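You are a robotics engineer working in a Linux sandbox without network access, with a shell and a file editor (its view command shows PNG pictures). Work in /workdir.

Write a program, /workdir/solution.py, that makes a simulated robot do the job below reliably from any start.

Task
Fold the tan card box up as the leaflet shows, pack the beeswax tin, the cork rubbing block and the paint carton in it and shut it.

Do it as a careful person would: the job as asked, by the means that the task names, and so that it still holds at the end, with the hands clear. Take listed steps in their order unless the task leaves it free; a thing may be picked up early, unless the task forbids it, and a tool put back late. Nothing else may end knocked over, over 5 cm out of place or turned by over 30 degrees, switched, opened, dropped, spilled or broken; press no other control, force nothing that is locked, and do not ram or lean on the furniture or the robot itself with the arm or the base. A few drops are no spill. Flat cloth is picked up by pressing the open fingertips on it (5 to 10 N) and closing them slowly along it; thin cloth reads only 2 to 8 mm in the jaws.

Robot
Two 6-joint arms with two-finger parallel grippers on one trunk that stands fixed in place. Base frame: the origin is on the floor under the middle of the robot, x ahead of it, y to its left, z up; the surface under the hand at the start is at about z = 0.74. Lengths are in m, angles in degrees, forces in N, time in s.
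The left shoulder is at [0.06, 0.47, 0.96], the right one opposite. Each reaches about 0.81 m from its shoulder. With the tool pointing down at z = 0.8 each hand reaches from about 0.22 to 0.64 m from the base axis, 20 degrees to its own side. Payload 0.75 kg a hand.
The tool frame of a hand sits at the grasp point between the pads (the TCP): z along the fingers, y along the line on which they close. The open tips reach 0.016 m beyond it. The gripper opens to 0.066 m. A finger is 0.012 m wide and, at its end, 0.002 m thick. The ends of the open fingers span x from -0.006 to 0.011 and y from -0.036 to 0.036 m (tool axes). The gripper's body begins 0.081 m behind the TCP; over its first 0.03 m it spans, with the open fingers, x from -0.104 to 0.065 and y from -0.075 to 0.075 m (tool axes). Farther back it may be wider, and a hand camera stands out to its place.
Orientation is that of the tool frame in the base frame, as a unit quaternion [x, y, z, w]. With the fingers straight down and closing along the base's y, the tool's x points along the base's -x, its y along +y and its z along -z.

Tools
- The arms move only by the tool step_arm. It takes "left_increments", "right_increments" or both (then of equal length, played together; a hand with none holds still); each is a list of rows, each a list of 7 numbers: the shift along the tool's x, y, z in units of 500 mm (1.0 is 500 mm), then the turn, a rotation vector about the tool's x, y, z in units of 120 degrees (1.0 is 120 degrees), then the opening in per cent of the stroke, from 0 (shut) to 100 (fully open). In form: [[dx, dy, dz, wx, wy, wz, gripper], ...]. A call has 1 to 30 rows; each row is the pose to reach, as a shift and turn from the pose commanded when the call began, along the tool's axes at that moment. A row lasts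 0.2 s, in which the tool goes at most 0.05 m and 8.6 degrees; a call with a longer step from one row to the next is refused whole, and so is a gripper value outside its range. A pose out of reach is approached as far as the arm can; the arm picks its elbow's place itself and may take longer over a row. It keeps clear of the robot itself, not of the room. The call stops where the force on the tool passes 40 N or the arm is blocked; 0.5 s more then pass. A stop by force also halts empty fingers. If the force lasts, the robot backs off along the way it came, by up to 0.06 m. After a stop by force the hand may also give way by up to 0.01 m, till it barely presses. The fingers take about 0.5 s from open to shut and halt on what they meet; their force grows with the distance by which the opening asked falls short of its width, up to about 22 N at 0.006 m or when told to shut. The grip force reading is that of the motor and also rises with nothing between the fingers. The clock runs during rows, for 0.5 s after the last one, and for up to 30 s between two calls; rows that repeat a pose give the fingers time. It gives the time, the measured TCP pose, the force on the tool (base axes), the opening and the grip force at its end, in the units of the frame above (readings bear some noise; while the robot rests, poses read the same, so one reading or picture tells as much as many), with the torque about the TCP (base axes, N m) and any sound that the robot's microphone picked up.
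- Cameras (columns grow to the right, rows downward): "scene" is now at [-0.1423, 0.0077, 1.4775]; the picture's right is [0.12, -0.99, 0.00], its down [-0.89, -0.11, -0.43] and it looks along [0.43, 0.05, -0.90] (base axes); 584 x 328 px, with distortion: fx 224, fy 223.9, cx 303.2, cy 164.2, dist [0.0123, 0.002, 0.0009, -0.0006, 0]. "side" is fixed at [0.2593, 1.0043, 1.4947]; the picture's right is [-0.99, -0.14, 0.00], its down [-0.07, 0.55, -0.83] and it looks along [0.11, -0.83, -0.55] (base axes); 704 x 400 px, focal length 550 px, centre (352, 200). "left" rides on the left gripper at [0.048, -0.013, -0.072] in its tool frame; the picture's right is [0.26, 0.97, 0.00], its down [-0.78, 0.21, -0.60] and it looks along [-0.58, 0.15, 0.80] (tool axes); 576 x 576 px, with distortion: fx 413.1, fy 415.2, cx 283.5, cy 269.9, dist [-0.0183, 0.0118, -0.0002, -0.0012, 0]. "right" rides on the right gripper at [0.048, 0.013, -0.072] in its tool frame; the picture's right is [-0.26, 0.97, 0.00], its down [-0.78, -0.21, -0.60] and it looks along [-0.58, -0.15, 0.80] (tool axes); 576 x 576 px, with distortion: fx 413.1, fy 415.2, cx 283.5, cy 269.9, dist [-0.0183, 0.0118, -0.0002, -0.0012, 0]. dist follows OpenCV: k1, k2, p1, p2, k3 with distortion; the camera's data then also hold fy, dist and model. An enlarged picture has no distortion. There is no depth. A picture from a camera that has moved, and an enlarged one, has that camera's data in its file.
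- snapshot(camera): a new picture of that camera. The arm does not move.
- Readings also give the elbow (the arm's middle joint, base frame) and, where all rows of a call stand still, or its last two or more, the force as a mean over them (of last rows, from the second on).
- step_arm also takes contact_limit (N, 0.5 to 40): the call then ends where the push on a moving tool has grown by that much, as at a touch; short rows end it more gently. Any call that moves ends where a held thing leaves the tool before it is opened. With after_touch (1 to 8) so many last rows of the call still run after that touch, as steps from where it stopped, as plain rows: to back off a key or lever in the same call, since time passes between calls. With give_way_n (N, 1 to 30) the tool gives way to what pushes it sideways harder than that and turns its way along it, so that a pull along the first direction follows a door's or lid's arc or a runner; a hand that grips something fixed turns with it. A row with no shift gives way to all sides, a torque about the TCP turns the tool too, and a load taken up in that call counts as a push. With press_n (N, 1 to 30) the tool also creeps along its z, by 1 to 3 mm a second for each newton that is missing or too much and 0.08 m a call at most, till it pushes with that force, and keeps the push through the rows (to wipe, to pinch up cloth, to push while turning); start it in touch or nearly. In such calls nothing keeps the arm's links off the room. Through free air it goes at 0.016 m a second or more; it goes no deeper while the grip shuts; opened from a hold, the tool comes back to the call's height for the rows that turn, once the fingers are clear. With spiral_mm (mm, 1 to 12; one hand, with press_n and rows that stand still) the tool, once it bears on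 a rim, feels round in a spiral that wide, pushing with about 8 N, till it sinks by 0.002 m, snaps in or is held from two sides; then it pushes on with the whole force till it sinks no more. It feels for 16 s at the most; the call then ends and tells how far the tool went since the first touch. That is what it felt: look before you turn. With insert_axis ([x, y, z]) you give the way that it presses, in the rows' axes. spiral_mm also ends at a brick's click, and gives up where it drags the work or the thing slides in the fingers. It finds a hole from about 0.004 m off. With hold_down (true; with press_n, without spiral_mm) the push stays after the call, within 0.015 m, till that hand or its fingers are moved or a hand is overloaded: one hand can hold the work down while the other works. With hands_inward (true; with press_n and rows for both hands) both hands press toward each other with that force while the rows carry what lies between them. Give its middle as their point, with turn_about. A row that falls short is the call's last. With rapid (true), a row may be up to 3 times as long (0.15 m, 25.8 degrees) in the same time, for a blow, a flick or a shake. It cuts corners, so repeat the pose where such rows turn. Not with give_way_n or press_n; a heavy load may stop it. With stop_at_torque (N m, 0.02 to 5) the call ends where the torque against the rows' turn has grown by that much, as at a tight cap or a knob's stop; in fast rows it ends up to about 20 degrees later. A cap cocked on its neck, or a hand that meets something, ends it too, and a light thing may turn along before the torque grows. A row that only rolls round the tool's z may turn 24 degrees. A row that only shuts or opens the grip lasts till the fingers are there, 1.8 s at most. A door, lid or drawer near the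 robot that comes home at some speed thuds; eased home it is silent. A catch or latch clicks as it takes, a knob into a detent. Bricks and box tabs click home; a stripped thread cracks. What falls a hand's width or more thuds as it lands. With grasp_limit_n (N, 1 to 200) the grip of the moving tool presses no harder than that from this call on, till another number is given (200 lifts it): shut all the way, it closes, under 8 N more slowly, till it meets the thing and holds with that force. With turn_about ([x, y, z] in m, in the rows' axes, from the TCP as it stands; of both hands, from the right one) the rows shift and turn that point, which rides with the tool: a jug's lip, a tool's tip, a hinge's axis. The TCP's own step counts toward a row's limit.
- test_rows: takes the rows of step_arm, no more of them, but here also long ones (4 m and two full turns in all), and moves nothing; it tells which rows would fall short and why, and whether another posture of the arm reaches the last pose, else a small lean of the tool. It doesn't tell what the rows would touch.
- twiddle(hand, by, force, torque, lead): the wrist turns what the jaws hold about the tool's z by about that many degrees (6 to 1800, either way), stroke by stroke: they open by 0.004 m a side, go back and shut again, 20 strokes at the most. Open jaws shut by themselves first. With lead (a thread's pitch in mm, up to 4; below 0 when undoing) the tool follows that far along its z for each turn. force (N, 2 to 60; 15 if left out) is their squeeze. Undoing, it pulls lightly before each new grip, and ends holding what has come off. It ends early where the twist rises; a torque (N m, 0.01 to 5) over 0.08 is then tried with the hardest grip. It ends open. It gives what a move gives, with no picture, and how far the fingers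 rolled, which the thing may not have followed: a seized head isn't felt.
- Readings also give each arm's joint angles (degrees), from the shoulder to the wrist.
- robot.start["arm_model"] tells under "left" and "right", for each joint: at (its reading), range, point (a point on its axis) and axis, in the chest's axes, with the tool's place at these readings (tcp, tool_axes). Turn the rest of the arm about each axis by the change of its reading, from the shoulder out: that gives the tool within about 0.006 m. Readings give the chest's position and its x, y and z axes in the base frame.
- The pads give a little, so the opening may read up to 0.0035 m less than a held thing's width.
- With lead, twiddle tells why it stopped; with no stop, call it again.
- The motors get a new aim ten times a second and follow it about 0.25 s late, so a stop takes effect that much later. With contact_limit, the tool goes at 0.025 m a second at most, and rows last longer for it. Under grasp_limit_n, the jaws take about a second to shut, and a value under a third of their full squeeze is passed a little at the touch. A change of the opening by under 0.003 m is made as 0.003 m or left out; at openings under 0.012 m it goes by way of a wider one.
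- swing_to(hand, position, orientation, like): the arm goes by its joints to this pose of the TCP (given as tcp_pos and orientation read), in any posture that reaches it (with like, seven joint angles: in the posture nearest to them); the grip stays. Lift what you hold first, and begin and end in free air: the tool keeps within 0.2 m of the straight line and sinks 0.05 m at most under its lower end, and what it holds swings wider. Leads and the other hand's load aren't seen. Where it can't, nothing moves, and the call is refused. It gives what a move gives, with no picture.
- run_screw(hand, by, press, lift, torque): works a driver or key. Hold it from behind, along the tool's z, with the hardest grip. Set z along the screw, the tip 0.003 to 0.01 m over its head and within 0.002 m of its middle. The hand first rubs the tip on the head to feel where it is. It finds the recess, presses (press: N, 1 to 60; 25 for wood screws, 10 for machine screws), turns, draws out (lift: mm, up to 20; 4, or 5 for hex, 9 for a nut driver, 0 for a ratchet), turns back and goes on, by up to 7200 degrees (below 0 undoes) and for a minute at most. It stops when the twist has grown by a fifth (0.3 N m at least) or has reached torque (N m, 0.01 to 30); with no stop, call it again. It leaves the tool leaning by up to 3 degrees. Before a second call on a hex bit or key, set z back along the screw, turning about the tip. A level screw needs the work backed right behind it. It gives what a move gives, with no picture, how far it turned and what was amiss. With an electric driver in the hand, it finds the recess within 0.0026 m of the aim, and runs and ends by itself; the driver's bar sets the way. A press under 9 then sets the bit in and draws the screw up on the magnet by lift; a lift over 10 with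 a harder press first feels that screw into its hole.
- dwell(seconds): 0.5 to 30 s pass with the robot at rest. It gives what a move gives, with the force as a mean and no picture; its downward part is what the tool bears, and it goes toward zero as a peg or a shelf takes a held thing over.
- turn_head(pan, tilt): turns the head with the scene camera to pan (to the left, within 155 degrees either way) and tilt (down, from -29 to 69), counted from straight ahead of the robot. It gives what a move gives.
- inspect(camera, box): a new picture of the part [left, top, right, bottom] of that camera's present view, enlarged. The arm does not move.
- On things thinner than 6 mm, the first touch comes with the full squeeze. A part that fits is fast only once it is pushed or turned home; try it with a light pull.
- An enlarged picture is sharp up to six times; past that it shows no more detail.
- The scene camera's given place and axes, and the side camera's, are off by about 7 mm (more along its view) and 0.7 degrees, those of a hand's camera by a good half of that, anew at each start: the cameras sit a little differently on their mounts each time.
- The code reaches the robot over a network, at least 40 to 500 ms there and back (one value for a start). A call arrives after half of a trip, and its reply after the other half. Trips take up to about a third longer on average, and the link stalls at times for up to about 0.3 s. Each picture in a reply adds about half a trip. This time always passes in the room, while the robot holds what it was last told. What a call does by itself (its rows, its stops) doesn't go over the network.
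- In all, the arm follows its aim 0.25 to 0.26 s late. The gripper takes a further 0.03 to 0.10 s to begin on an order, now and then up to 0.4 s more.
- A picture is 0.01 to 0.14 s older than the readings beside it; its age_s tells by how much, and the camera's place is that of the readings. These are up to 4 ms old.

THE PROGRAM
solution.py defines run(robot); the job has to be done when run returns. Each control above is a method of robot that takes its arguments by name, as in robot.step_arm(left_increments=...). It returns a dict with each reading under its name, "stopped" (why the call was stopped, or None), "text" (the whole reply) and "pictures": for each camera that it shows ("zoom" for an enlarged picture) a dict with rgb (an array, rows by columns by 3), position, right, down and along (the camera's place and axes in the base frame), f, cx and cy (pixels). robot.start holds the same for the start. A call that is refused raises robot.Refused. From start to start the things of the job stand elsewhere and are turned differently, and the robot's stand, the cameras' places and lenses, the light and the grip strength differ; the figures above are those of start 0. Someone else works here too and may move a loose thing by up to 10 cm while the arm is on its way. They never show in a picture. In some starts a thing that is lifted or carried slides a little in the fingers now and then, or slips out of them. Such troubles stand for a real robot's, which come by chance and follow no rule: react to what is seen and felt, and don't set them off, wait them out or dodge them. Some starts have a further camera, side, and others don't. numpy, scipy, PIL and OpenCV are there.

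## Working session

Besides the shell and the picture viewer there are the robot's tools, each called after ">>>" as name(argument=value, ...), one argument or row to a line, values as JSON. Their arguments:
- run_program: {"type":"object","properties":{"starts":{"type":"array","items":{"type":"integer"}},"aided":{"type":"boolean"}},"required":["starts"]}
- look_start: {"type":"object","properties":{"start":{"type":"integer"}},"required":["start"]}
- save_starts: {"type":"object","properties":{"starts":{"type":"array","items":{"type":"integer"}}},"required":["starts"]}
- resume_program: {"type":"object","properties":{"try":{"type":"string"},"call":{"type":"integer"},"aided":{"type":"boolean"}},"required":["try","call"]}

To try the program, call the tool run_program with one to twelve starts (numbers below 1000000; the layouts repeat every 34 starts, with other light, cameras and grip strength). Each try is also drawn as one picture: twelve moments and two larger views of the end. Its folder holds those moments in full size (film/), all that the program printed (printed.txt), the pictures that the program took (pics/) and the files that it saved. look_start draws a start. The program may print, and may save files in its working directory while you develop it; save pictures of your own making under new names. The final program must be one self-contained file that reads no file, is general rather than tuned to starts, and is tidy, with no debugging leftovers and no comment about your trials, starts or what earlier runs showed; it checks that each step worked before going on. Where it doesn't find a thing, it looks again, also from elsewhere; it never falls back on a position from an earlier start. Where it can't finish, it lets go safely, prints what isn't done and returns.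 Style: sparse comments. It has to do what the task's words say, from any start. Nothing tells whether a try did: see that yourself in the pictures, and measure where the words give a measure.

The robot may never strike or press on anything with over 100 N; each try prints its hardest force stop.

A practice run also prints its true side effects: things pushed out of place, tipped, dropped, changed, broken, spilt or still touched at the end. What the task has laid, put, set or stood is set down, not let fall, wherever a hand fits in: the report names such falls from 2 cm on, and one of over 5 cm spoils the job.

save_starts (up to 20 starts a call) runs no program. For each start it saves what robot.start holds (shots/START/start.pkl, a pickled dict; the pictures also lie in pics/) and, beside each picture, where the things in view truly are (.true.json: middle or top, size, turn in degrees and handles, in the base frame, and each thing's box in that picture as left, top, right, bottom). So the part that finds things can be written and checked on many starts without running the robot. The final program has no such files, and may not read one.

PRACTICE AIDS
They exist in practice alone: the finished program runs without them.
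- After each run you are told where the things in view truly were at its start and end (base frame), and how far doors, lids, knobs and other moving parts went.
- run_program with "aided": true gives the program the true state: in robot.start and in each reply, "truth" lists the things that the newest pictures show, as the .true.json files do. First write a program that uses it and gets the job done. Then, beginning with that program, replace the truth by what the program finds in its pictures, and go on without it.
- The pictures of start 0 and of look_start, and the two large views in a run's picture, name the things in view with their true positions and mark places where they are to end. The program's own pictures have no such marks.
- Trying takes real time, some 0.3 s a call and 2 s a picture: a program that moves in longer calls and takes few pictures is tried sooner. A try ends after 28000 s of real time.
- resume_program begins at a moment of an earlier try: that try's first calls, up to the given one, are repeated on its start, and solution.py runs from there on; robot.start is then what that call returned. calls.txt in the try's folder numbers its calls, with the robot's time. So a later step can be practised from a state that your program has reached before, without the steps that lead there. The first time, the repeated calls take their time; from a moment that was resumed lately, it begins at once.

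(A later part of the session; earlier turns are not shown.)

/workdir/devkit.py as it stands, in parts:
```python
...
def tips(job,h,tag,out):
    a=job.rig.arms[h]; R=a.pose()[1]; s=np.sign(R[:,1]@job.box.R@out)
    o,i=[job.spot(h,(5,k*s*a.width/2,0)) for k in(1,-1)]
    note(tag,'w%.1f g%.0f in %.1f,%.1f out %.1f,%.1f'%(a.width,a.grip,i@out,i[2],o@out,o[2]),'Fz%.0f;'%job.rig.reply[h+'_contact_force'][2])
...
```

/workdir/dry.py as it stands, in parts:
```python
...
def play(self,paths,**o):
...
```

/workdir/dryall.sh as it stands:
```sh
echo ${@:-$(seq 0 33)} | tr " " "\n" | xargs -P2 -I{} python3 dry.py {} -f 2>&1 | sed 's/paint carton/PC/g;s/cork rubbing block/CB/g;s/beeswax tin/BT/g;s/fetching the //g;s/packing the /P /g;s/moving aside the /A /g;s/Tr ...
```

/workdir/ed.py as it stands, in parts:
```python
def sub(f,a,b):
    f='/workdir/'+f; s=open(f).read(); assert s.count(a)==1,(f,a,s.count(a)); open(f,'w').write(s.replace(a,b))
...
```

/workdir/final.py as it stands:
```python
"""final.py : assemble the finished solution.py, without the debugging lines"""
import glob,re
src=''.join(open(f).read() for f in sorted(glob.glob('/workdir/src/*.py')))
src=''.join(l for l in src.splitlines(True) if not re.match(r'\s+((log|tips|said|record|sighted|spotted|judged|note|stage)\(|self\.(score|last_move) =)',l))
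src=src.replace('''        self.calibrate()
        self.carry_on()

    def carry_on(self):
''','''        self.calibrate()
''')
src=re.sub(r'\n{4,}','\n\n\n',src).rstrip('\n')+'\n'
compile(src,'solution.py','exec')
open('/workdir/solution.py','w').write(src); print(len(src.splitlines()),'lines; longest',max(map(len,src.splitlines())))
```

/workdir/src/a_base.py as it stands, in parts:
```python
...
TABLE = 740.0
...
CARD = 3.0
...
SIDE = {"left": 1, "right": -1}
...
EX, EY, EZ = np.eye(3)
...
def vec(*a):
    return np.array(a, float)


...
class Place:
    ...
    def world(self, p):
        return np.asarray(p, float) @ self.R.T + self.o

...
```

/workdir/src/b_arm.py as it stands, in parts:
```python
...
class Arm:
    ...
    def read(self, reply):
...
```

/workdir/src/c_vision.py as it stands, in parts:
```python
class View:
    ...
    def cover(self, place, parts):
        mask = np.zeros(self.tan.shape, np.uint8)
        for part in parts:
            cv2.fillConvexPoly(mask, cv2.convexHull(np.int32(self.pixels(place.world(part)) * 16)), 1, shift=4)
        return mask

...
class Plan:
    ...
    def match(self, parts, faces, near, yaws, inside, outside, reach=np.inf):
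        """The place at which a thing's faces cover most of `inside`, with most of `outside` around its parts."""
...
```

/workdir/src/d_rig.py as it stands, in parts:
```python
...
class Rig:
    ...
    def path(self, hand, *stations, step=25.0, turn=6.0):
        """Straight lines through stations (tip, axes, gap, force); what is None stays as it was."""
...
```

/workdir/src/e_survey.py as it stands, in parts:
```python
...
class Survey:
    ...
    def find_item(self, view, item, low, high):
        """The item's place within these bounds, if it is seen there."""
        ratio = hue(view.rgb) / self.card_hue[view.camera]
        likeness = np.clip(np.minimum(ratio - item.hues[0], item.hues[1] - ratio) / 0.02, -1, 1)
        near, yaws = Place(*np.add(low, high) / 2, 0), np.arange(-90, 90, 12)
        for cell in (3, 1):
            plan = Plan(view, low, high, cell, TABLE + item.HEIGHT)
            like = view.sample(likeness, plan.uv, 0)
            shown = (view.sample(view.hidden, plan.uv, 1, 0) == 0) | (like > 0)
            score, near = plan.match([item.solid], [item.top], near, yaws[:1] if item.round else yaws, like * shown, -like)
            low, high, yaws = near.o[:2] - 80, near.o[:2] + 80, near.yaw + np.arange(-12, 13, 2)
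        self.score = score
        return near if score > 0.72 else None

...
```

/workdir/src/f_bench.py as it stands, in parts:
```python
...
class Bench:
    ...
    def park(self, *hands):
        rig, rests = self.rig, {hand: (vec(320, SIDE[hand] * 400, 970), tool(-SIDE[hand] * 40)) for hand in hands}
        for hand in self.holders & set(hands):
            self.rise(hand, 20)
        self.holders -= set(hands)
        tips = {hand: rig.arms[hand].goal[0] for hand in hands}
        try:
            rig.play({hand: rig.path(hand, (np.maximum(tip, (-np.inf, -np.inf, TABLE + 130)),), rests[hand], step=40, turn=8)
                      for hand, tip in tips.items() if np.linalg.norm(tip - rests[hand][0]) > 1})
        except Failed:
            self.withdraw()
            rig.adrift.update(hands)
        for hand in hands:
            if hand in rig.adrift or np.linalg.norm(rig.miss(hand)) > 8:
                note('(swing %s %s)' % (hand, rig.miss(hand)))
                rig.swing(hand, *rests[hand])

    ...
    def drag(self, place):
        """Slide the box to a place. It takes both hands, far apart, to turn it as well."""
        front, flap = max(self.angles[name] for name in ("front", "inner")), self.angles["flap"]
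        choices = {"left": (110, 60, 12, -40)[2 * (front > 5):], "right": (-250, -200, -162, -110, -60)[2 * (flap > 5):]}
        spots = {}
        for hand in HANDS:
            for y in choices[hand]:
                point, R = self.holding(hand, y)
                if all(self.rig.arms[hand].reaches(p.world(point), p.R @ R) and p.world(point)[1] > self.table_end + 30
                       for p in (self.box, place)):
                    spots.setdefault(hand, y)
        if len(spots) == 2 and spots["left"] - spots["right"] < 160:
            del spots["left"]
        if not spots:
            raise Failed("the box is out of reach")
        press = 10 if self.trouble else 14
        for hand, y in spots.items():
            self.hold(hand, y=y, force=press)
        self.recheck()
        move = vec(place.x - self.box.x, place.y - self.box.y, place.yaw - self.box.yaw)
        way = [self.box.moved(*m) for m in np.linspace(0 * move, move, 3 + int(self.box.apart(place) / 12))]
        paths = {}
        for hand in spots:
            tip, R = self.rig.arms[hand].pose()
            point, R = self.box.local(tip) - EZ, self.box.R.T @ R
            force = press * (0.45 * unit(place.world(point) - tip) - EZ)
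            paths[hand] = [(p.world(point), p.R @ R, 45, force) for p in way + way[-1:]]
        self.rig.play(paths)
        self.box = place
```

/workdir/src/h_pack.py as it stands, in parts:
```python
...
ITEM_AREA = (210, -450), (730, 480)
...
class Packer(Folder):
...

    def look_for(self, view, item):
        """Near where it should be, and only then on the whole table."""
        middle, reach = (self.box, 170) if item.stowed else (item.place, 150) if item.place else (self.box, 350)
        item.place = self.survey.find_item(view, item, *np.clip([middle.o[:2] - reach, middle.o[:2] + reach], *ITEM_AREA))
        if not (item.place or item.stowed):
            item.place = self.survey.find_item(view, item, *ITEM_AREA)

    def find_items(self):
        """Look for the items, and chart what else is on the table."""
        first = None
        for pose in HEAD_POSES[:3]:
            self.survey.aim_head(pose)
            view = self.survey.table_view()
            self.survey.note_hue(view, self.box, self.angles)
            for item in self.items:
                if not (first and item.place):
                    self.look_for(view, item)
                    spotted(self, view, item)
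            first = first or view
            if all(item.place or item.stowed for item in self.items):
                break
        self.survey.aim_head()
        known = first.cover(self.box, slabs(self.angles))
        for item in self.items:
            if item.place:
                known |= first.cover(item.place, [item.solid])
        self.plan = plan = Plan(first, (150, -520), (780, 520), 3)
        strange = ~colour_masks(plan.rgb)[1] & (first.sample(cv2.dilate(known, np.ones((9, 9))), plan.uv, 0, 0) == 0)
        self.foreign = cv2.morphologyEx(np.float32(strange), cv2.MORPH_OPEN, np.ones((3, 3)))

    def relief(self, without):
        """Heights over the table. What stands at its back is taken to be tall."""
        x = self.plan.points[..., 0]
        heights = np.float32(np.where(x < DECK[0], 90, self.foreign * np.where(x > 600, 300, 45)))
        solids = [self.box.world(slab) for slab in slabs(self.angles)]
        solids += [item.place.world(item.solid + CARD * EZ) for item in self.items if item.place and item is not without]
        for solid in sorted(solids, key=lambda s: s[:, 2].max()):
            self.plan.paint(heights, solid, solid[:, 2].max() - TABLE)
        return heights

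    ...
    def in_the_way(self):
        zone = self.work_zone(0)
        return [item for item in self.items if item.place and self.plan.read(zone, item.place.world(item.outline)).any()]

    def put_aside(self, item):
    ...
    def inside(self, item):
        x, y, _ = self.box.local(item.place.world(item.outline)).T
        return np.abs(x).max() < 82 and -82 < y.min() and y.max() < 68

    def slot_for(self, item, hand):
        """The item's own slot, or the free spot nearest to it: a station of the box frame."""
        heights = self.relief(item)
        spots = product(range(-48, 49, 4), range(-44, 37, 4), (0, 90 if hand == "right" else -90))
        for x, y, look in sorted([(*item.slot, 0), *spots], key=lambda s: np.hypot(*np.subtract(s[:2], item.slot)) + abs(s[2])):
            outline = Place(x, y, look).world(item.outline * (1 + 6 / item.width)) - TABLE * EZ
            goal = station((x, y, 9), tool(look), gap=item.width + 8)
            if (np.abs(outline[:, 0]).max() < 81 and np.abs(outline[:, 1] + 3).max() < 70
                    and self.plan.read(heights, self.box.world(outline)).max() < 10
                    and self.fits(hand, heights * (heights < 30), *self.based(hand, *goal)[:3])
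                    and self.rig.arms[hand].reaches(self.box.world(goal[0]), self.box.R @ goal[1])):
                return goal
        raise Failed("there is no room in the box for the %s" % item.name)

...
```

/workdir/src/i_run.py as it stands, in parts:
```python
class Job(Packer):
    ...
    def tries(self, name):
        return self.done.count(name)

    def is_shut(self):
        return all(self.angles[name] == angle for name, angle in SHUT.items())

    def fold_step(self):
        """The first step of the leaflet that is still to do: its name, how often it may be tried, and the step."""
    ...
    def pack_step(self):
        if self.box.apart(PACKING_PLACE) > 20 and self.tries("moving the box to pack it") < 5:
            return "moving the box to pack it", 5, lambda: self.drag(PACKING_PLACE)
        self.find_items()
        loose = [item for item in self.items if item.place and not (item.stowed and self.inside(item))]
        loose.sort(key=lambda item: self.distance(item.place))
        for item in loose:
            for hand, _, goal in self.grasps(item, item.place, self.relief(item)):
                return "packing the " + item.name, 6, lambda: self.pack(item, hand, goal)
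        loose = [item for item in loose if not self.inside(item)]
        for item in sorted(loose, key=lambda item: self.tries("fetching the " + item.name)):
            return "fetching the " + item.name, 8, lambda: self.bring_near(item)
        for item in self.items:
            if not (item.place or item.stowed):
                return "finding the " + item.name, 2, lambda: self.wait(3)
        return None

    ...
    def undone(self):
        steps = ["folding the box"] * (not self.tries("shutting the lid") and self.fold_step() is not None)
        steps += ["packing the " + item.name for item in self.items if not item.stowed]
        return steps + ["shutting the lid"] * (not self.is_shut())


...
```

```bash
cd /workdir && cat > /tmp/e.py <<'EOF'
import sys; sys.path.insert(0,'/workdir')
from ed import *
sub('src/e_survey.py','''            score, near = plan.match([item.solid], [item.top], near, yaws[:1] if item.round else yaws, like * shown, -like)
''','''            yaws = yaws[:1] if item.round else yaws
            score, near = plan.match([item.solid], [item.top], near, yaws, like * shown, -like)
''')
f='src/f_bench.py'
sub(f,'''        tips = {hand: rig.arms[hand].goal[0] for hand in hands}
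        try:
            rig.play({hand: rig.path(hand, (np.maximum(tip, (-np.inf, -np.inf, TABLE + 130)),), rests[hand], step=40, turn=8)
                      for hand, tip in tips.items() if np.linalg.norm(tip - rests[hand][0]) > 1})
''','''        paths = {}
        for hand in hands:
            x, y, z = tip = rig.arms[hand].goal[0]
            if np.linalg.norm(tip - rests[hand][0]) > 1:
                paths[hand] = rig.path(hand, (vec(x, y, max(z, TABLE + 130)),), rests[hand], step=40, turn=8)
        try:
            rig.play(paths)
''')
sub(f,'''        choices = {"left": (110, 60, 12, -40)[2 * (front > 5):], "right": (-250, -200, -162, -110, -60)[2 * (flap > 5):]}
''','''        choices = {"left": (110, 60) * (front <= 5) + (12, -40),
                   "right": (-250, -200) * (flap <= 5) + (-162, -110, -60)}
''')
f='src/h_pack.py'
sub(f,'''        item.place = self.survey.find_item(view, item, *np.clip([middle.o[:2] - reach, middle.o[:2] + reach], *ITEM_AREA))
''','''        bounds = np.clip([middle.o[:2] - reach, middle.o[:2] + reach], *ITEM_AREA)
        item.place = self.survey.find_item(view, item, *bounds)
''')
sub(f,'''        solids += [item.place.world(item.solid + CARD * EZ) for item in self.items if item.place and item is not without]
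''','''        solids += [item.place.world(item.solid + CARD * EZ) for item in self.found() if item is not without]
''')
sub(f,'''        return [item for item in self.items if item.place and self.plan.read(zone, item.place.world(item.outline)).any()]
''','''        return [item for item in self.found() if self.plan.read(zone, item.place.world(item.outline)).any()]
''')
sub(f,'''        for item in self.items:
            if item.place:
                known |= first.cover(item.place, [item.solid])
''','''        for item in self.found():
            known |= first.cover(item.place, [item.solid])
''')
sub(f,'''    def look_for(self, view, item):''','''    def found(self):
        return [item for item in self.items if item.place]

    def look_for(self, view, item):''')
sub(f,'''        spots = product(range(-48, 49, 4), range(-44, 37, 4), (0, 90 if hand == "right" else -90))
        for x, y, look in sorted([(*item.slot, 0), *spots], key=lambda s: np.hypot(*np.subtract(s[:2], item.slot)) + abs(s[2])):
''','''        spots = [(*item.slot, 0), *product(range(-48, 49, 4), range(-44, 37, 4), (0, -90 * SIDE[hand]))]
        for x, y, look in sorted(spots, key=lambda s: np.hypot(*np.subtract(s[:2], item.slot)) + abs(s[2])):
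''')
sub('src/i_run.py','''        loose = [item for item in self.items if item.place and not (item.stowed and self.inside(item))]
''','''        loose = [item for item in self.found() if not (item.stowed and self.inside(item))]
''')
sub('src/f_bench.py','''        choices = {"left": (110, 60) * (front <= 5) + (12, -40),
                   "right": (-250, -200) * (flap <= 5) + (-162, -110, -60)}
''','''        choices = {"left": (12, -40) if front > 5 else (110, 60, 12, -40),
                   "right": (-162, -110, -60) if flap > 5 else (-250, -200, -162, -110, -60)}
''')
sub('src/i_run.py','''        steps = ["folding the box"] * (not self.tries("shutting the lid") and self.fold_step() is not None)
        steps += ["packing the " + item.name for item in self.items if not item.stowed]
        return steps + ["shutting the lid"] * (not self.is_shut())
''','''        steps = ["folding the box"] if not self.tries("shutting the lid") and self.fold_step() else []
        steps += ["packing the " + item.name for item in self.items if not item.stowed]
        return steps if self.is_shut() else steps + ["shutting the lid"]
''')
EOF
python3 /tmp/e.py; python3 final.py; python3 build.py exp.py; bash dryall.sh 6 7
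```

```text
1693 lines; longest 120
7 E | oving the box to fold it': 2,'seating the front wall': 2}
6 E | oving the box to fold it': 2,'seating the front wall': 2}
```

>>> run_program(
  starts=[1026,1027,1029,1031,1032,1034],
  aided=true,
)

```text
start 1026: the program ran to its end; ended at 1268 s after 564 calls; force stops 0; side effects: none; picture: runs/105_start1026/film.png
truly, at the start (base frame, m): tan card box middle [0.344, -0.067, 0.741], turned -154.0 degrees; beeswax tin middle [0.553, -0.118, 0.75], turned -36.0 degrees; tan card box inside top [0.344, -0.068, 0.743], turned -154.0 degrees; cork rubbing block middle [0.553, 0.127, 0.75], turned 54.0 degrees; paint carton middle [0.515, 0.228, 0.75], turned 39.0 degrees; tan card box lid middle [0.439, -0.262, 0.741], turned to 0.0 degrees (shut 90.0, open 0.0); tan card box back wall middle [0.393, -0.166, 0.741], turned to -0.0 degrees (shut 90.0, open 0.0); tan card box left front ear middle [0.398, 0.086, 0.741], turned to -0.0 degrees (shut 90.0, open 0.0); tan card box left lid wing middle [0.536, -0.218, 0.741], turned to 0.0 degrees (shut 90.0, open 0.0); tan card box right lid wing middle [0.346, -0.311, 0.741], turned to 0.0 degrees (shut 90.0, open 0.0); tan card box left back ear middle [0.496, -0.115, 0.741], turned to 0.0 degrees (shut 90.0, open 0.0); tan card box right back ear middle [0.288, -0.217, 0.741], turned to 0.0 degrees (shut 90.0, open 0.0); tan card box inner wall middle [0.27, 0.083, 0.741], turned to 0.0 degrees (shut 90.0, open 0.0); tan card box lid flap middle [0.484, -0.353, 0.741], turned to 0.0 degrees (shut 90.0, open 0.0); tan card box wall top middle [0.282, 0.058, 0.741], turned to -0.0 degrees (shut 90.0, open 0.0); tan card box front wall middle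 [0.294, 0.033, 0.741], turned to -0.0 degrees (shut 90.0, open 0.0)
truly, at the end (base frame, m): tan card box middle [0.324, 0.009, 0.741], turned -180.0 degrees; beeswax tin middle [0.281, 0.008, 0.753], turned -76.0 degrees; tan card box inside top [0.324, 0.007, 0.743], turned -180.0 degrees; cork rubbing block middle [0.36, -0.025, 0.753], turned -178.0 degrees; paint carton middle [0.36, 0.035, 0.753], turned 0.0 degrees; tapered walnut key middle [0.532, 0.411, 0.757], turned -90.0 degrees; tapered walnut key middle [0.532, 0.453, 0.757], turned -90.0 degrees; tapered walnut key middle [0.532, 0.495, 0.757], turned -90.0 degrees; pin rest middle [0.532, 0.495, 0.747], turned -90.0 degrees; walnut treadle bar middle [0.532, 0.537, 0.756], turned -90.0 degrees; brass pivot pin middle [0.529, 0.579, 0.756], turned -90.0 degrees; tan card box wall top middle [0.324, 0.093, 0.791], turned to 84.2 degrees (shut 90.0, open 0.0); tan card box front wall middle [0.324, 0.096, 0.766], turned to 89.4 degrees (shut 90.0, open 0.0); tan card box lid flap middle [0.324, 0.084, 0.774], turned to 88.0 degrees (shut 90.0, open 0.0); tan card box inner wall middle [0.324, 0.089, 0.767], turned to 94.9 degrees (shut 90.0, open 0.0); tan card box right front ear middle [0.261, 0.092, 0.766], turned to 89.6 degrees (shut 90.0, open 0.0)
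truly, parts that move: tan card box lid turns from 90 (shut) to 0 (open) degrees: 0 at the start, -1 to 91.8 on the way, 91.5 at the end; tan card box back wall turns from 90 (shut) to 0 (open) degrees: -0 at the start, -0.3 to 90.5 on the way, 90.5 at the end; tan card box left front ear turns from 90 (shut) to 0 (open) degrees: -0 at the start, -37.5 to 146 on the way, 89.6 at the end; tan card box left lid wing turns from 90 (shut) to 0 (open) degrees: 0 at the start, 0 to 158.2 on the way, 94.2 at the end; tan card box right lid wing turns from 90 (shut) to 0 (open) degrees: 0 at the start, 0 to 150.5 on the way, 89.6 at the end; tan card box left back ear turns from 90 (shut) to 0 (open) degrees: 0 at the start, -37.4 to 150.3 on the way, 90 at the end; tan card box right back ear turns from 90 (shut) to 0 (open) degrees: 0 at the start, -35.5 to 145.6 on the way, 90 at the end; tan card box inner wall turns from 90 (shut) to 0 (open) degrees: 0 at the start, 0 to 109.9 on the way, 94.9 at the end
DONE
{'moving the box to fold it': 2, 'lifting the near side': 3} box=324,9,0 RFE=90 FW=89 WT=84 IW=95 FL=88

start 1027: the program ran to its end; ended at 1132 s after 513 calls; force stops 0; side effects: none; picture: runs/105_start1027/film.png
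truly, at the start (base frame, m): tan card box middle [0.382, -0.003, 0.741], turned -179.0 degrees; beeswax tin middle [0.594, -0.267, 0.75], turned 9.0 degrees; tan card box inside top [0.382, -0.004, 0.743], turned -179.0 degrees; cork rubbing block middle [0.614, -0.113, 0.75], turned 108.0 degrees; paint carton middle [0.589, 0.057, 0.75], turned -151.0 degrees; tan card box front wall middle [0.38, 0.109, 0.741], turned to -0.0 degrees (shut 90.0, open 0.0); tan card box wall top middle [0.38, 0.137, 0.741], turned to -0.0 degrees (shut 90.0, open 0.0); tan card box right front ear middle [0.264, 0.108, 0.741], turned to -0.0 degrees (shut 90.0, open 0.0); tan card box inner wall middle [0.379, 0.164, 0.741], turned to -0.0 degrees (shut 90.0, open 0.0); tan card box right side middle [0.266, -0.005, 0.741], turned to 0.0 degrees (shut 90.0, open 0.0); tan card box right back ear middle [0.269, -0.116, 0.741], turned to 0.0 degrees (shut 90.0, open 0.0); tan card box right lid wing middle [0.281, -0.225, 0.741], turned to 0.0 degrees (shut 90.0, open 0.0); tan card box back wall middle [0.385, -0.114, 0.741], turned to -0.0 degrees (shut 90.0, open 0.0); tan card box lid middle [0.387, -0.22, 0.741], turned to 0.0 degrees (shut 90.0, open 0.0); tan card box left front ear middle [0.496, 0.112, 0.741], turned to -0.0 degrees (shut 90.0, open 0.0); tan card box left side middle [0.499, 0.0, 0.741], turned to 0.0 degrees (shut 90.0, open 0.0)
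truly, at the end (base frame, m): tan card box middle [0.325, 0.016, 0.741], turned -179.0 degrees; beeswax tin middle [0.28, 0.014, 0.753], turned -48.0 degrees; tan card box inside top [0.325, 0.015, 0.743], turned -179.0 degrees; cork rubbing block middle [0.361, -0.017, 0.753], turned 1.0 degrees; paint carton middle [0.359, 0.042, 0.753], turned -179.0 degrees; tapered walnut key middle [0.582, 0.395, 0.757], turned -90.0 degrees; brass pivot pin middle [0.579, 0.479, 0.756], turned -90.0 degrees; tapered walnut key middle [0.582, 0.353, 0.757], turned -90.0 degrees; walnut treadle bar middle [0.582, 0.437, 0.756], turned -90.0 degrees; pin rest middle [0.582, 0.395, 0.747], turned -90.0 degrees; tapered walnut key middle [0.582, 0.311, 0.757], turned -90.0 degrees; tan card box wall top middle [0.323, 0.1, 0.791], turned to 82.9 degrees (shut 90.0, open 0.0); tan card box front wall middle [0.323, 0.103, 0.766], turned to 89.5 degrees (shut 90.0, open 0.0); tan card box inner wall middle [0.323, 0.096, 0.767], turned to 96.2 degrees (shut 90.0, open 0.0); tan card box lid flap middle [0.324, 0.091, 0.773], turned to 87.9 degrees (shut 90.0, open 0.0); tan card box right front ear middle [0.261, 0.099, 0.766], turned to 89.6 degrees (shut 90.0, open 0.0)
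truly, parts that move: tan card box front wall turns from 90 (shut) to 0 (open) degrees: -0 at the start, -0.2 to 90.6 on the way, 89.5 at the end; tan card box wall top turns from 90 (shut) to 0 (open) degrees: -0 at the start, -0 to 97.5 on the way, 82.9 at the end; tan card box right front ear turns from 90 (shut) to 0 (open) degrees: -0 at the start, -49 to 144.2 on the way, 89.6 at the end; tan card box inner wall turns from 90 (shut) to 0 (open) degrees: -0 at the start, -0 to 110.9 on the way, 96.2 at the end; tan card box right side turns from 90 (shut) to 0 (open) degrees: 0 at the start, 0 to 151.8 on the way, 89.7 at the end; tan card box right back ear turns from 90 (shut) to 0 (open) degrees: 0 at the start, -48.9 to 147.5 on the way, 90 at the end; tan card box right lid wing turns from 90 (shut) to 0 (open) degrees: 0 at the start, 0 to 152 on the way, 90.6 at the end; tan card box back wall turns from 90 (shut) to 0 (open) degrees: -0 at the start, -0.3 to 90.5 on the way, 90.5 at the end
DONE
{'moving the box to fold it': 2} box=325,16,1 RFE=90 FW=90 WT=83 IW=96 FL=88

start 1029: the program ran to its end; ended at 269 s after 142 calls; force stops 0; side effects: none; picture: runs/105_start1029/film.png
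truly, at the start (base frame, m): tan card box middle [0.294, 0.06, 0.741], turned -167.0 degrees; beeswax tin middle [0.588, -0.172, 0.75], turned -162.0 degrees; tan card box inside top [0.295, 0.058, 0.743], turned -167.0 degrees; cork rubbing block middle [0.576, 0.127, 0.75], turned 93.0 degrees; paint carton middle [0.467, 0.292, 0.75], turned -164.0 degrees; tan card box front wall middle [0.269, 0.168, 0.741], turned to -0.0 degrees (shut 90.0, open 0.0); tan card box wall top middle [0.263, 0.196, 0.741], turned to -0.0 degrees (shut 90.0, open 0.0); tan card box back wall middle [0.319, -0.049, 0.741], turned to -0.0 degrees (shut 90.0, open 0.0); tan card box left front ear middle [0.382, 0.196, 0.741], turned to -0.0 degrees (shut 90.0, open 0.0); tan card box right back ear middle [0.206, -0.074, 0.741], turned to 0.0 degrees (shut 90.0, open 0.0); tan card box inner wall middle [0.257, 0.222, 0.741], turned to -0.0 degrees (shut 90.0, open 0.0); tan card box lid middle [0.343, -0.152, 0.741], turned to 0.0 degrees (shut 90.0, open 0.0); tan card box right lid wing middle [0.241, -0.179, 0.741], turned to 0.0 degrees (shut 90.0, open 0.0); tan card box left side middle [0.408, 0.086, 0.741], turned to 0.0 degrees (shut 90.0, open 0.0); tan card box right front ear middle [0.156, 0.143, 0.741], turned to -0.0 degrees (shut 90.0, open 0.0); tan card box right side middle [0.181, 0.034, 0.741], turned to 0.0 degrees (shut 90.0, open 0.0)
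truly, at the end (base frame, m): tan card box middle [0.366, 0.049, 0.742], turned -179.0 degrees; beeswax tin middle [0.588, -0.172, 0.75], turned -162.0 degrees; tan card box inside top [0.366, 0.047, 0.743], turned -179.0 degrees; cork rubbing block middle [0.576, 0.127, 0.75], turned 93.0 degrees; paint carton middle [0.467, 0.292, 0.75], turned -164.0 degrees; tan card box lid flap middle [0.373, -0.27, 0.742], turned to 0.4 degrees (shut 90.0, open 0.0); tan card box inner wall middle [0.362, 0.215, 0.742], turned to -0.0 degrees (shut 90.0, open 0.0); tapered walnut key middle [0.532, 0.411, 0.757], turned -90.0 degrees; tapered walnut key middle [0.532, 0.453, 0.757], turned -90.0 degrees; tapered walnut key middle [0.532, 0.495, 0.757], turned -90.0 degrees; tan card box wall top middle [0.363, 0.188, 0.742], turned to 0.4 degrees (shut 90.0, open 0.0); tan card box right front ear middle [0.263, 0.158, 0.766], turned to -15.2 degrees (shut 90.0, open 0.0); pin rest middle [0.532, 0.495, 0.747], turned -90.0 degrees; tan card box right lid wing middle [0.265, -0.174, 0.742], turned to 0.3 degrees (shut 90.0, open 0.0); walnut treadle bar middle [0.532, 0.537, 0.756], turned -90.0 degrees; tan card box lid middle [0.371, -0.168, 0.741], turned to 0.0 degrees (shut 90.0, open 0.0)
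truly, parts that move: tan card box front wall turns from 90 (shut) to 0 (open) degrees: -0 at the start, -0 to 0.2 on the way, 0 at the end; tan card box wall top turns from 90 (shut) to 0 (open) degrees: -0 at the start, -0 to 0.4 on the way, 0.4 at the end; tan card box back wall turns from 90 (shut) to 0 (open) degrees: -0 at the start, -0.3 to 0.1 on the way, -0 at the end; tan card box left front ear turns from 90 (shut) to 0 (open) degrees: -0 at the start, -0 to 0.1 on the way, 0.1 at the end; tan card box right back ear turns from 90 (shut) to 0 (open) degrees: 0 at the start, -32.3 to 0 on the way, -15.3 at the end; tan card box inner wall turns from 90 (shut) to 0 (open) degrees: -0 at the start, -0 to -0 on the way, -0 at the end; tan card box lid turns from 90 (shut) to 0 (open) degrees: 0 at the start, -0.1 to 0.2 on the way, 0 at the end; tan card box right lid wing turns from 90 (shut) to 0 (open) degrees: 0 at the start, 0 to 0.3 on the way, 0.3 at the end
FAILED the box isn't seen from anywhere ['experiment:1862', 'work:1705', 'carry_on:1726'] box=366,49,1
{'moving the box to fold it': 3} box=366,49,1 RFE=-15

start 1031: the program ran to its end; ended at 1126 s after 587 calls; force stops 1, the hardest at 40 N; side effects: none; picture: runs/105_start1031/film.png
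truly, at the start (base frame, m): tan card box middle [0.389, -0.073, 0.741], turned 148.0 degrees; beeswax tin middle [0.55, -0.26, 0.75], turned -99.0 degrees; tan card box inside top [0.388, -0.075, 0.743], turned 148.0 degrees; cork rubbing block middle [0.613, 0.153, 0.75], turned -149.0 degrees; paint carton middle [0.509, 0.17, 0.75], turned -71.0 degrees; tan card box back wall middle [0.33, -0.168, 0.741], turned to -0.0 degrees (shut 90.0, open 0.0); tan card box right back ear middle [0.232, -0.106, 0.741], turned to 0.0 degrees (shut 90.0, open 0.0); tan card box lid middle [0.274, -0.258, 0.741], turned to 0.0 degrees (shut 90.0, open 0.0); tan card box left back ear middle [0.429, -0.229, 0.741], turned to 0.0 degrees (shut 90.0, open 0.0); tan card box right side middle [0.29, -0.012, 0.741], turned to 0.0 degrees (shut 90.0, open 0.0); tan card box right lid wing middle [0.183, -0.205, 0.741], turned to 0.0 degrees (shut 90.0, open 0.0); tan card box right front ear middle [0.35, 0.083, 0.741], turned to -0.0 degrees (shut 90.0, open 0.0); tan card box left side middle [0.488, -0.135, 0.741], turned to 0.0 degrees (shut 90.0, open 0.0); tan card box left lid wing middle [0.363, -0.317, 0.741], turned to 0.0 degrees (shut 90.0, open 0.0); tan card box front wall middle [0.448, 0.021, 0.741], turned to -0.0 degrees (shut 90.0, open 0.0); tan card box lid flap middle [0.221, -0.344, 0.741], turned to 0.0 degrees (shut 90.0, open 0.0)
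truly, at the end (base frame, m): tan card box middle [0.332, 0.014, 0.741], turned -177.0 degrees; beeswax tin middle [0.287, 0.013, 0.753], turned 167.0 degrees; tan card box inside top [0.333, 0.012, 0.743], turned -177.0 degrees; cork rubbing block middle [0.373, -0.018, 0.753], turned -176.0 degrees; paint carton middle [0.367, 0.044, 0.753], turned 3.0 degrees; tapered walnut key middle [0.532, 0.403, 0.757], turned -90.0 degrees; tapered walnut key middle [0.532, 0.361, 0.757], turned -90.0 degrees; tapered walnut key middle [0.532, 0.445, 0.757], turned -90.0 degrees; pin rest middle [0.532, 0.445, 0.747], turned -90.0 degrees; walnut treadle bar middle [0.532, 0.487, 0.756], turned -90.0 degrees; brass pivot pin middle [0.529, 0.529, 0.756], turned -90.0 degrees; tan card box wall top middle [0.328, 0.097, 0.791], turned to 82.6 degrees (shut 90.0, open 0.0); tan card box front wall middle [0.328, 0.101, 0.766], turned to 89.5 degrees (shut 90.0, open 0.0); tan card box lid flap middle [0.328, 0.089, 0.775], turned to 88.2 degrees (shut 90.0, open 0.0); tan card box inner wall middle [0.328, 0.093, 0.767], turned to 96.5 degrees (shut 90.0, open 0.0); tan card box left front ear middle [0.39, 0.101, 0.766], turned to 89.6 degrees (shut 90.0, open 0.0)
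truly, parts that move: tan card box back wall turns from 90 (shut) to 0 (open) degrees: -0 at the start, -0.3 to 90.5 on the way, 87.7 at the end; tan card box right back ear turns from 90 (shut) to 0 (open) degrees: 0 at the start, -31.7 to 146.6 on the way, 89.9 at the end; tan card box lid turns from 90 (shut) to 0 (open) degrees: 0 at the start, -2.9 to 92.6 on the way, 91.2 at the end; tan card box left back ear turns from 90 (shut) to 0 (open) degrees: 0 at the start, -29.5 to 146 on the way, 89.9 at the end; tan card box right side turns from 90 (shut) to 0 (open) degrees: 0 at the start, 0 to 147.6 on the way, 89.6 at the end; tan card box right lid wing turns from 90 (shut) to 0 (open) degrees: 0 at the start, 0 to 150.6 on the way, 89.6 at the end; tan card box right front ear turns from 90 (shut) to 0 (open) degrees: -0 at the start, -31.8 to 144.8 on the way, 89.6 at the end; tan card box left side turns from 90 (shut) to 0 (open) degrees: 0 at the start, 0 to 147.2 on the way, 89.6 at the end
Trouble in moving the box to fold it: stopped in row 4 (right hand): the force on the tool passed its limit at 40 N (the reading
DONE
{'moving the box to fold it': 5, 'lifting the near side': 2, 'lifting the near wing': 2} box=332,14,3 LFE=90 FW=90 WT=83 IW=96 FL=88

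start 1032: the program ran to its end; ended at 1201 s after 571 calls; force stops 0; side effects: none; picture: runs/105_start1032/film.png
truly, at the start (base frame, m): tan card box middle [0.353, -0.076, 0.741], turned -168.0 degrees; beeswax tin middle [0.578, -0.115, 0.75], turned 103.0 degrees; tan card box inside top [0.353, -0.077, 0.743], turned -168.0 degrees; cork rubbing block middle [0.568, 0.001, 0.75], turned 168.0 degrees; paint carton middle [0.567, 0.122, 0.75], turned 33.0 degrees; tan card box back wall middle [0.376, -0.184, 0.741], turned to -0.0 degrees (shut 90.0, open 0.0); tan card box lid middle [0.399, -0.288, 0.741], turned to 0.0 degrees (shut 90.0, open 0.0); tan card box left back ear middle [0.49, -0.159, 0.741], turned to 0.0 degrees (shut 90.0, open 0.0); tan card box left lid wing middle [0.503, -0.268, 0.741], turned to 0.0 degrees (shut 90.0, open 0.0); tan card box right lid wing middle [0.296, -0.314, 0.741], turned to 0.0 degrees (shut 90.0, open 0.0); tan card box right back ear middle [0.263, -0.208, 0.741], turned to 0.0 degrees (shut 90.0, open 0.0); tan card box inner wall middle [0.317, 0.087, 0.741], turned to -0.0 degrees (shut 90.0, open 0.0); tan card box wall top middle [0.323, 0.06, 0.741], turned to -0.0 degrees (shut 90.0, open 0.0); tan card box lid flap middle [0.421, -0.387, 0.741], turned to 0.0 degrees (shut 90.0, open 0.0); tan card box front wall middle [0.329, 0.033, 0.741], turned to -0.0 degrees (shut 90.0, open 0.0); tan card box left side middle [0.466, -0.051, 0.741], turned to 0.0 degrees (shut 90.0, open 0.0)
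truly, at the end (base frame, m): tan card box middle [0.329, 0.011, 0.741], turned 179.0 degrees; beeswax tin middle [0.285, 0.008, 0.753], turned 63.0 degrees; tan card box inside top [0.329, 0.009, 0.743], turned 179.0 degrees; cork rubbing block middle [0.365, -0.025, 0.753], turned -179.0 degrees; paint carton middle [0.364, 0.036, 0.753], turned 0.0 degrees; tapered walnut key middle [0.582, 0.403, 0.757], turned -90.0 degrees; tapered walnut key middle [0.582, 0.361, 0.757], turned -90.0 degrees; tapered walnut key middle [0.582, 0.445, 0.757], turned -90.0 degrees; pin rest middle [0.582, 0.445, 0.747], turned -90.0 degrees; tan card box wall top middle [0.33, 0.095, 0.791], turned to 87.6 degrees (shut 90.0, open 0.0); walnut treadle bar middle [0.582, 0.487, 0.756], turned -90.0 degrees; brass pivot pin middle [0.579, 0.529, 0.756], turned -90.0 degrees; tan card box front wall middle [0.33, 0.098, 0.766], turned to 89.4 degrees (shut 90.0, open 0.0); tan card box right front ear middle [0.267, 0.095, 0.766], turned to 89.6 degrees (shut 90.0, open 0.0); tan card box inner wall middle [0.33, 0.091, 0.767], turned to 91.6 degrees (shut 90.0, open 0.0); tan card box lid flap middle [0.33, 0.086, 0.773], turned to 87.7 degrees (shut 90.0, open 0.0)
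truly, parts that move: tan card box back wall turns from 90 (shut) to 0 (open) degrees: -0 at the start, -0.3 to 90.5 on the way, 90.5 at the end; tan card box lid turns from 90 (shut) to 0 (open) degrees: 0 at the start, -1.8 to 91.8 on the way, 91.8 at the end; tan card box left back ear turns from 90 (shut) to 0 (open) degrees: 0 at the start, -36 to 147.7 on the way, 89.8 at the end; tan card box left lid wing turns from 90 (shut) to 0 (open) degrees: 0 at the start, -0.1 to 159.7 on the way, 95.3 at the end; tan card box right lid wing turns from 90 (shut) to 0 (open) degrees: 0 at the start, 0 to 149.9 on the way, 89.2 at the end; tan card box right back ear turns from 90 (shut) to 0 (open) degrees: 0 at the start, -42.2 to 148.2 on the way, 89.8 at the end; tan card box inner wall turns from 90 (shut) to 0 (open) degrees: -0 at the start, -0 to 111.3 on the way, 91.6 at the end; tan card box wall top turns from 90 (shut) to 0 (open) degrees: -0 at the start, -0 to 97.6 on the way, 87.6 at the end
DONE
{'moving the box to fold it': 3, 'lifting the near side': 3} box=329,11,-1 RFE=90 FW=89 WT=88 IW=92 FL=88

start 1034: the program ran to its end; ended at 1113 s after 597 calls; force stops 1, the hardest at 40 N; side effects: none; picture: runs/105_start1034/film.png
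truly, at the start (base frame, m): tan card box middle [0.358, -0.071, 0.741], turned -171.0 degrees; beeswax tin middle [0.586, -0.057, 0.75], turned 82.0 degrees; tan card box inside top [0.358, -0.073, 0.743], turned -171.0 degrees; cork rubbing block middle [0.551, 0.103, 0.75], turned 9.0 degrees; paint carton middle [0.476, 0.194, 0.75], turned 92.0 degrees; tan card box inner wall middle [0.332, 0.094, 0.741], turned to -0.0 degrees (shut 90.0, open 0.0); tan card box wall top middle [0.336, 0.067, 0.741], turned to -0.0 degrees (shut 90.0, open 0.0); tan card box front wall middle [0.34, 0.039, 0.741], turned to -0.0 degrees (shut 90.0, open 0.0); tan card box left front ear middle [0.455, 0.058, 0.741], turned to -0.0 degrees (shut 90.0, open 0.0); tan card box right front ear middle [0.226, 0.022, 0.741], turned to -0.0 degrees (shut 90.0, open 0.0); tan card box right side middle [0.243, -0.089, 0.741], turned to 0.0 degrees (shut 90.0, open 0.0); tan card box right back ear middle [0.26, -0.198, 0.741], turned to 0.0 degrees (shut 90.0, open 0.0); tan card box left side middle [0.472, -0.053, 0.741], turned to 0.0 degrees (shut 90.0, open 0.0); tan card box back wall middle [0.375, -0.181, 0.741], turned to -0.0 degrees (shut 90.0, open 0.0); tan card box right lid wing middle [0.287, -0.305, 0.741], turned to 0.0 degrees (shut 90.0, open 0.0); tan card box lid middle [0.391, -0.286, 0.741], turned to 0.0 degrees (shut 90.0, open 0.0)
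truly, at the end (base frame, m): tan card box middle [0.325, 0.01, 0.741], turned 178.0 degrees; beeswax tin middle [0.279, 0.01, 0.753], turned 42.0 degrees; tan card box inside top [0.325, 0.008, 0.743], turned 178.0 degrees; cork rubbing block middle [0.361, -0.026, 0.753], turned -1.0 degrees; paint carton middle [0.361, 0.036, 0.753], turned 178.0 degrees; tapered walnut key middle [0.532, 0.411, 0.757], turned -90.0 degrees; tapered walnut key middle [0.532, 0.453, 0.757], turned -90.0 degrees; tapered walnut key middle [0.532, 0.495, 0.757], turned -90.0 degrees; pin rest middle [0.532, 0.495, 0.747], turned -90.0 degrees; walnut treadle bar middle [0.532, 0.537, 0.756], turned -90.0 degrees; brass pivot pin middle [0.529, 0.579, 0.756], turned -90.0 degrees; tan card box wall top middle [0.327, 0.093, 0.791], turned to 86.8 degrees (shut 90.0, open 0.0); tan card box front wall middle [0.327, 0.097, 0.766], turned to 89.4 degrees (shut 90.0, open 0.0); tan card box right front ear middle [0.265, 0.095, 0.766], turned to 89.6 degrees (shut 90.0, open 0.0); tan card box inner wall middle [0.327, 0.089, 0.767], turned to 92.3 degrees (shut 90.0, open 0.0); tan card box lid flap middle [0.327, 0.085, 0.773], turned to 87.8 degrees (shut 90.0, open 0.0)
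truly, parts that move: tan card box inner wall turns from 90 (shut) to 0 (open) degrees: -0 at the start, -0 to 110.6 on the way, 92.3 at the end; tan card box wall top turns from 90 (shut) to 0 (open) degrees: -0 at the start, -0 to 97.2 on the way, 86.8 at the end; tan card box front wall turns from 90 (shut) to 0 (open) degrees: -0 at the start, -0.2 to 90.6 on the way, 89.4 at the end; tan card box left front ear turns from 90 (shut) to 0 (open) degrees: -0 at the start, -27.9 to 147.6 on the way, 89.6 at the end; tan card box right front ear turns from 90 (shut) to 0 (open) degrees: -0 at the start, -31 to 143.7 on the way, 89.6 at the end; tan card box right side turns from 90 (shut) to 0 (open) degrees: 0 at the start, 0 to 147.4 on the way, 89.5 at the end; tan card box right back ear turns from 90 (shut) to 0 (open) degrees: 0 at the start, -31 to 145.9 on the way, 89.9 at the end; tan card box left side turns from 90 (shut) to 0 (open) degrees: 0 at the start, 0 to 146.7 on the way, 89.5 at the end
Trouble in folding the front wall: stopped in row 4 (right hand): the force on the tool passed its limit at 40 N (the reading
DONE
{'moving the box to fold it': 4, 'folding the front wall': 3} box=325,10,-2 RFE=90 FW=89 WT=87 IW=92 FL=88
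```

```bash
cd /workdir && cat p.sh q.sh && ls runs/105_start1029 && wc -l src/*.py && ./p.sh 105_start1029 | tail -60
```

```text
#!/bin/bash
# print the log of the newest run (or the one given)
d=$(ls -d /workdir/runs/${1:-0}* | tail -1); echo $d; grep -v '^$' $(ls $d/log.txt $d/printed.txt 2>/dev/null | head -1) | cut -c1-${2:-190}
#!/bin/bash
# compact log
d=$(ls -d /workdir/runs/${1:-0}* | tail -1); echo $d
grep -v '^$' $(ls $d/log.txt $d/printed.txt 2>/dev/null | head -1) | tr '\n' '~' | sed 's/~ */ /g;s/>> /\n/g' | sed -E 's/ F -?[0-9]+,-?[0-9]+,-?[0-9]+//g;s/land w[^;]*; //;s/shut w([0-9.]+) [^;]*;//;s/ the / /g;s/  +/ /g;s/-{20,}//;s/(pain|cork|bees) \([^)]*\) 0\.9[0-9] e\[[^]]*\] //g;s/box=[-0-9,]+ //g;s/paint carton/PC/g;s/cork rubbing block/CB/g;s/beeswax tin/BT/g' | cut -c1-${2:-260}
calls.txt
ck_115.pkl
ck_35.pkl
ck_51.pkl
ck_67.pkl
ck_80.pkl
ck_99.pkl
film
film.png
hand070.jpg
hand118.jpg
log.txt
pics
printed.txt
solution.py
view036.pkl
view046.pkl
view051.pkl
view052.pkl
view062.pkl
view067.pkl
view070.pkl
view080.pkl
view086.pkl
view099.pkl
view100.pkl
view110.pkl
view115.pkl
view118.pkl
view130.pkl
view134.pkl
view138.pkl
view142.pkl
   84 src/a_base.py
  123 src/b_arm.py
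  114 src/c_box.py
  169 src/c_vision.py
  142 src/d_rig.py
  159 src/e_survey.py
  232 src/f_bench.py
  282 src/g_fold.py
  308 src/h_pack.py
  130 src/i_run.py
 1743 total
/workdir/runs/105_start1029
(swing left [-0.2 -1.5  2.4]) (swing right [-1.2 -1.7  2.3]) 238 216  117 48 177 112 102 139  109 99 133 116 74 232 [0.9, 1.0, 0.8, 0.9, 0.7, 0.9, 1.0, 0.9, 0.9, 0.9, 0.9, 0.9] [reloc err [ 
  pain (471,289,14.0) 0.91 e[ 4. -3.] cork (580,124,-86.0) 0.93 e[ 4. -3.] bees (593,-176,-102.0) 0.99 e[ 5. -4.] 
>> moving the box to fold it [reloc err [ 3.6 -3.6 -0.1] 0.44] 
  = (375,45,5.9) box=370,49,6 #51 
>> moving the box to fold it [reloc err [ 4.5 -3.5 -0.2] 0.61] 
  = (392,47,0.4) box=388,51,1 #67 
>> lifting the near side sight 120 [1.2 0.5 0.9] land w66.0 g0 in 79.0,5.1 out 144.8,0.0 Fz16; shut w59.1 g10 in 83.4,2.6 out 142.5,0.4 Fz24; 
  up from 59 ff10 m 0,0,0 w56 F -17,11,27 box=392,50,1 RS=38 
  = (399,44,0.4) near side 20(18) box=396,49,0 #80 
>> folding the near side [reloc err [ 3.8 -5.   0.2] 0.69] 
  held m 3,-1,1 w66 F -7,7,11 box=397,48,0 RS=148 RFE=-32 RBE=-32 
  = (399,42,-0.0) near side 89(88) near front ear -16(-15) near back ear -16(-15) box=396,47,0 RFE=-15 #99 
>> moving the box to fold it [reloc err [ 4.  -3.8 -0.2] 0.63] 
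  = (379,45,0.0) box=375,50,0 #115 
>> lifting the far side sight 75 [ 1.6 -1.3  0.1] land w64.8 g0 in 76.1,5.7 out 140.7,0.1 Fz10; shut w64.2 g8 in 76.5,3.2 out 140.6,0.0 Fz21; 
  up from 64 ff8 m 0,2,1 w60 F 14,-8,20 box=371,50,1 LS=40 RS=88 RBE=-15 [reloc err [22.6 -4.2 -4.1] 0.29] [reloc err [26.5 -2.3 -4.9] 0.23] [reloc err [22.  -5.4 -4.3] 0.25] [reloc err [25.
FAILED the box isn't seen from anywhere ['experiment:1862', 'work:1705', 'carry_on:1726'] box=366,49,1
clock 268 real 384 cpu 11
```

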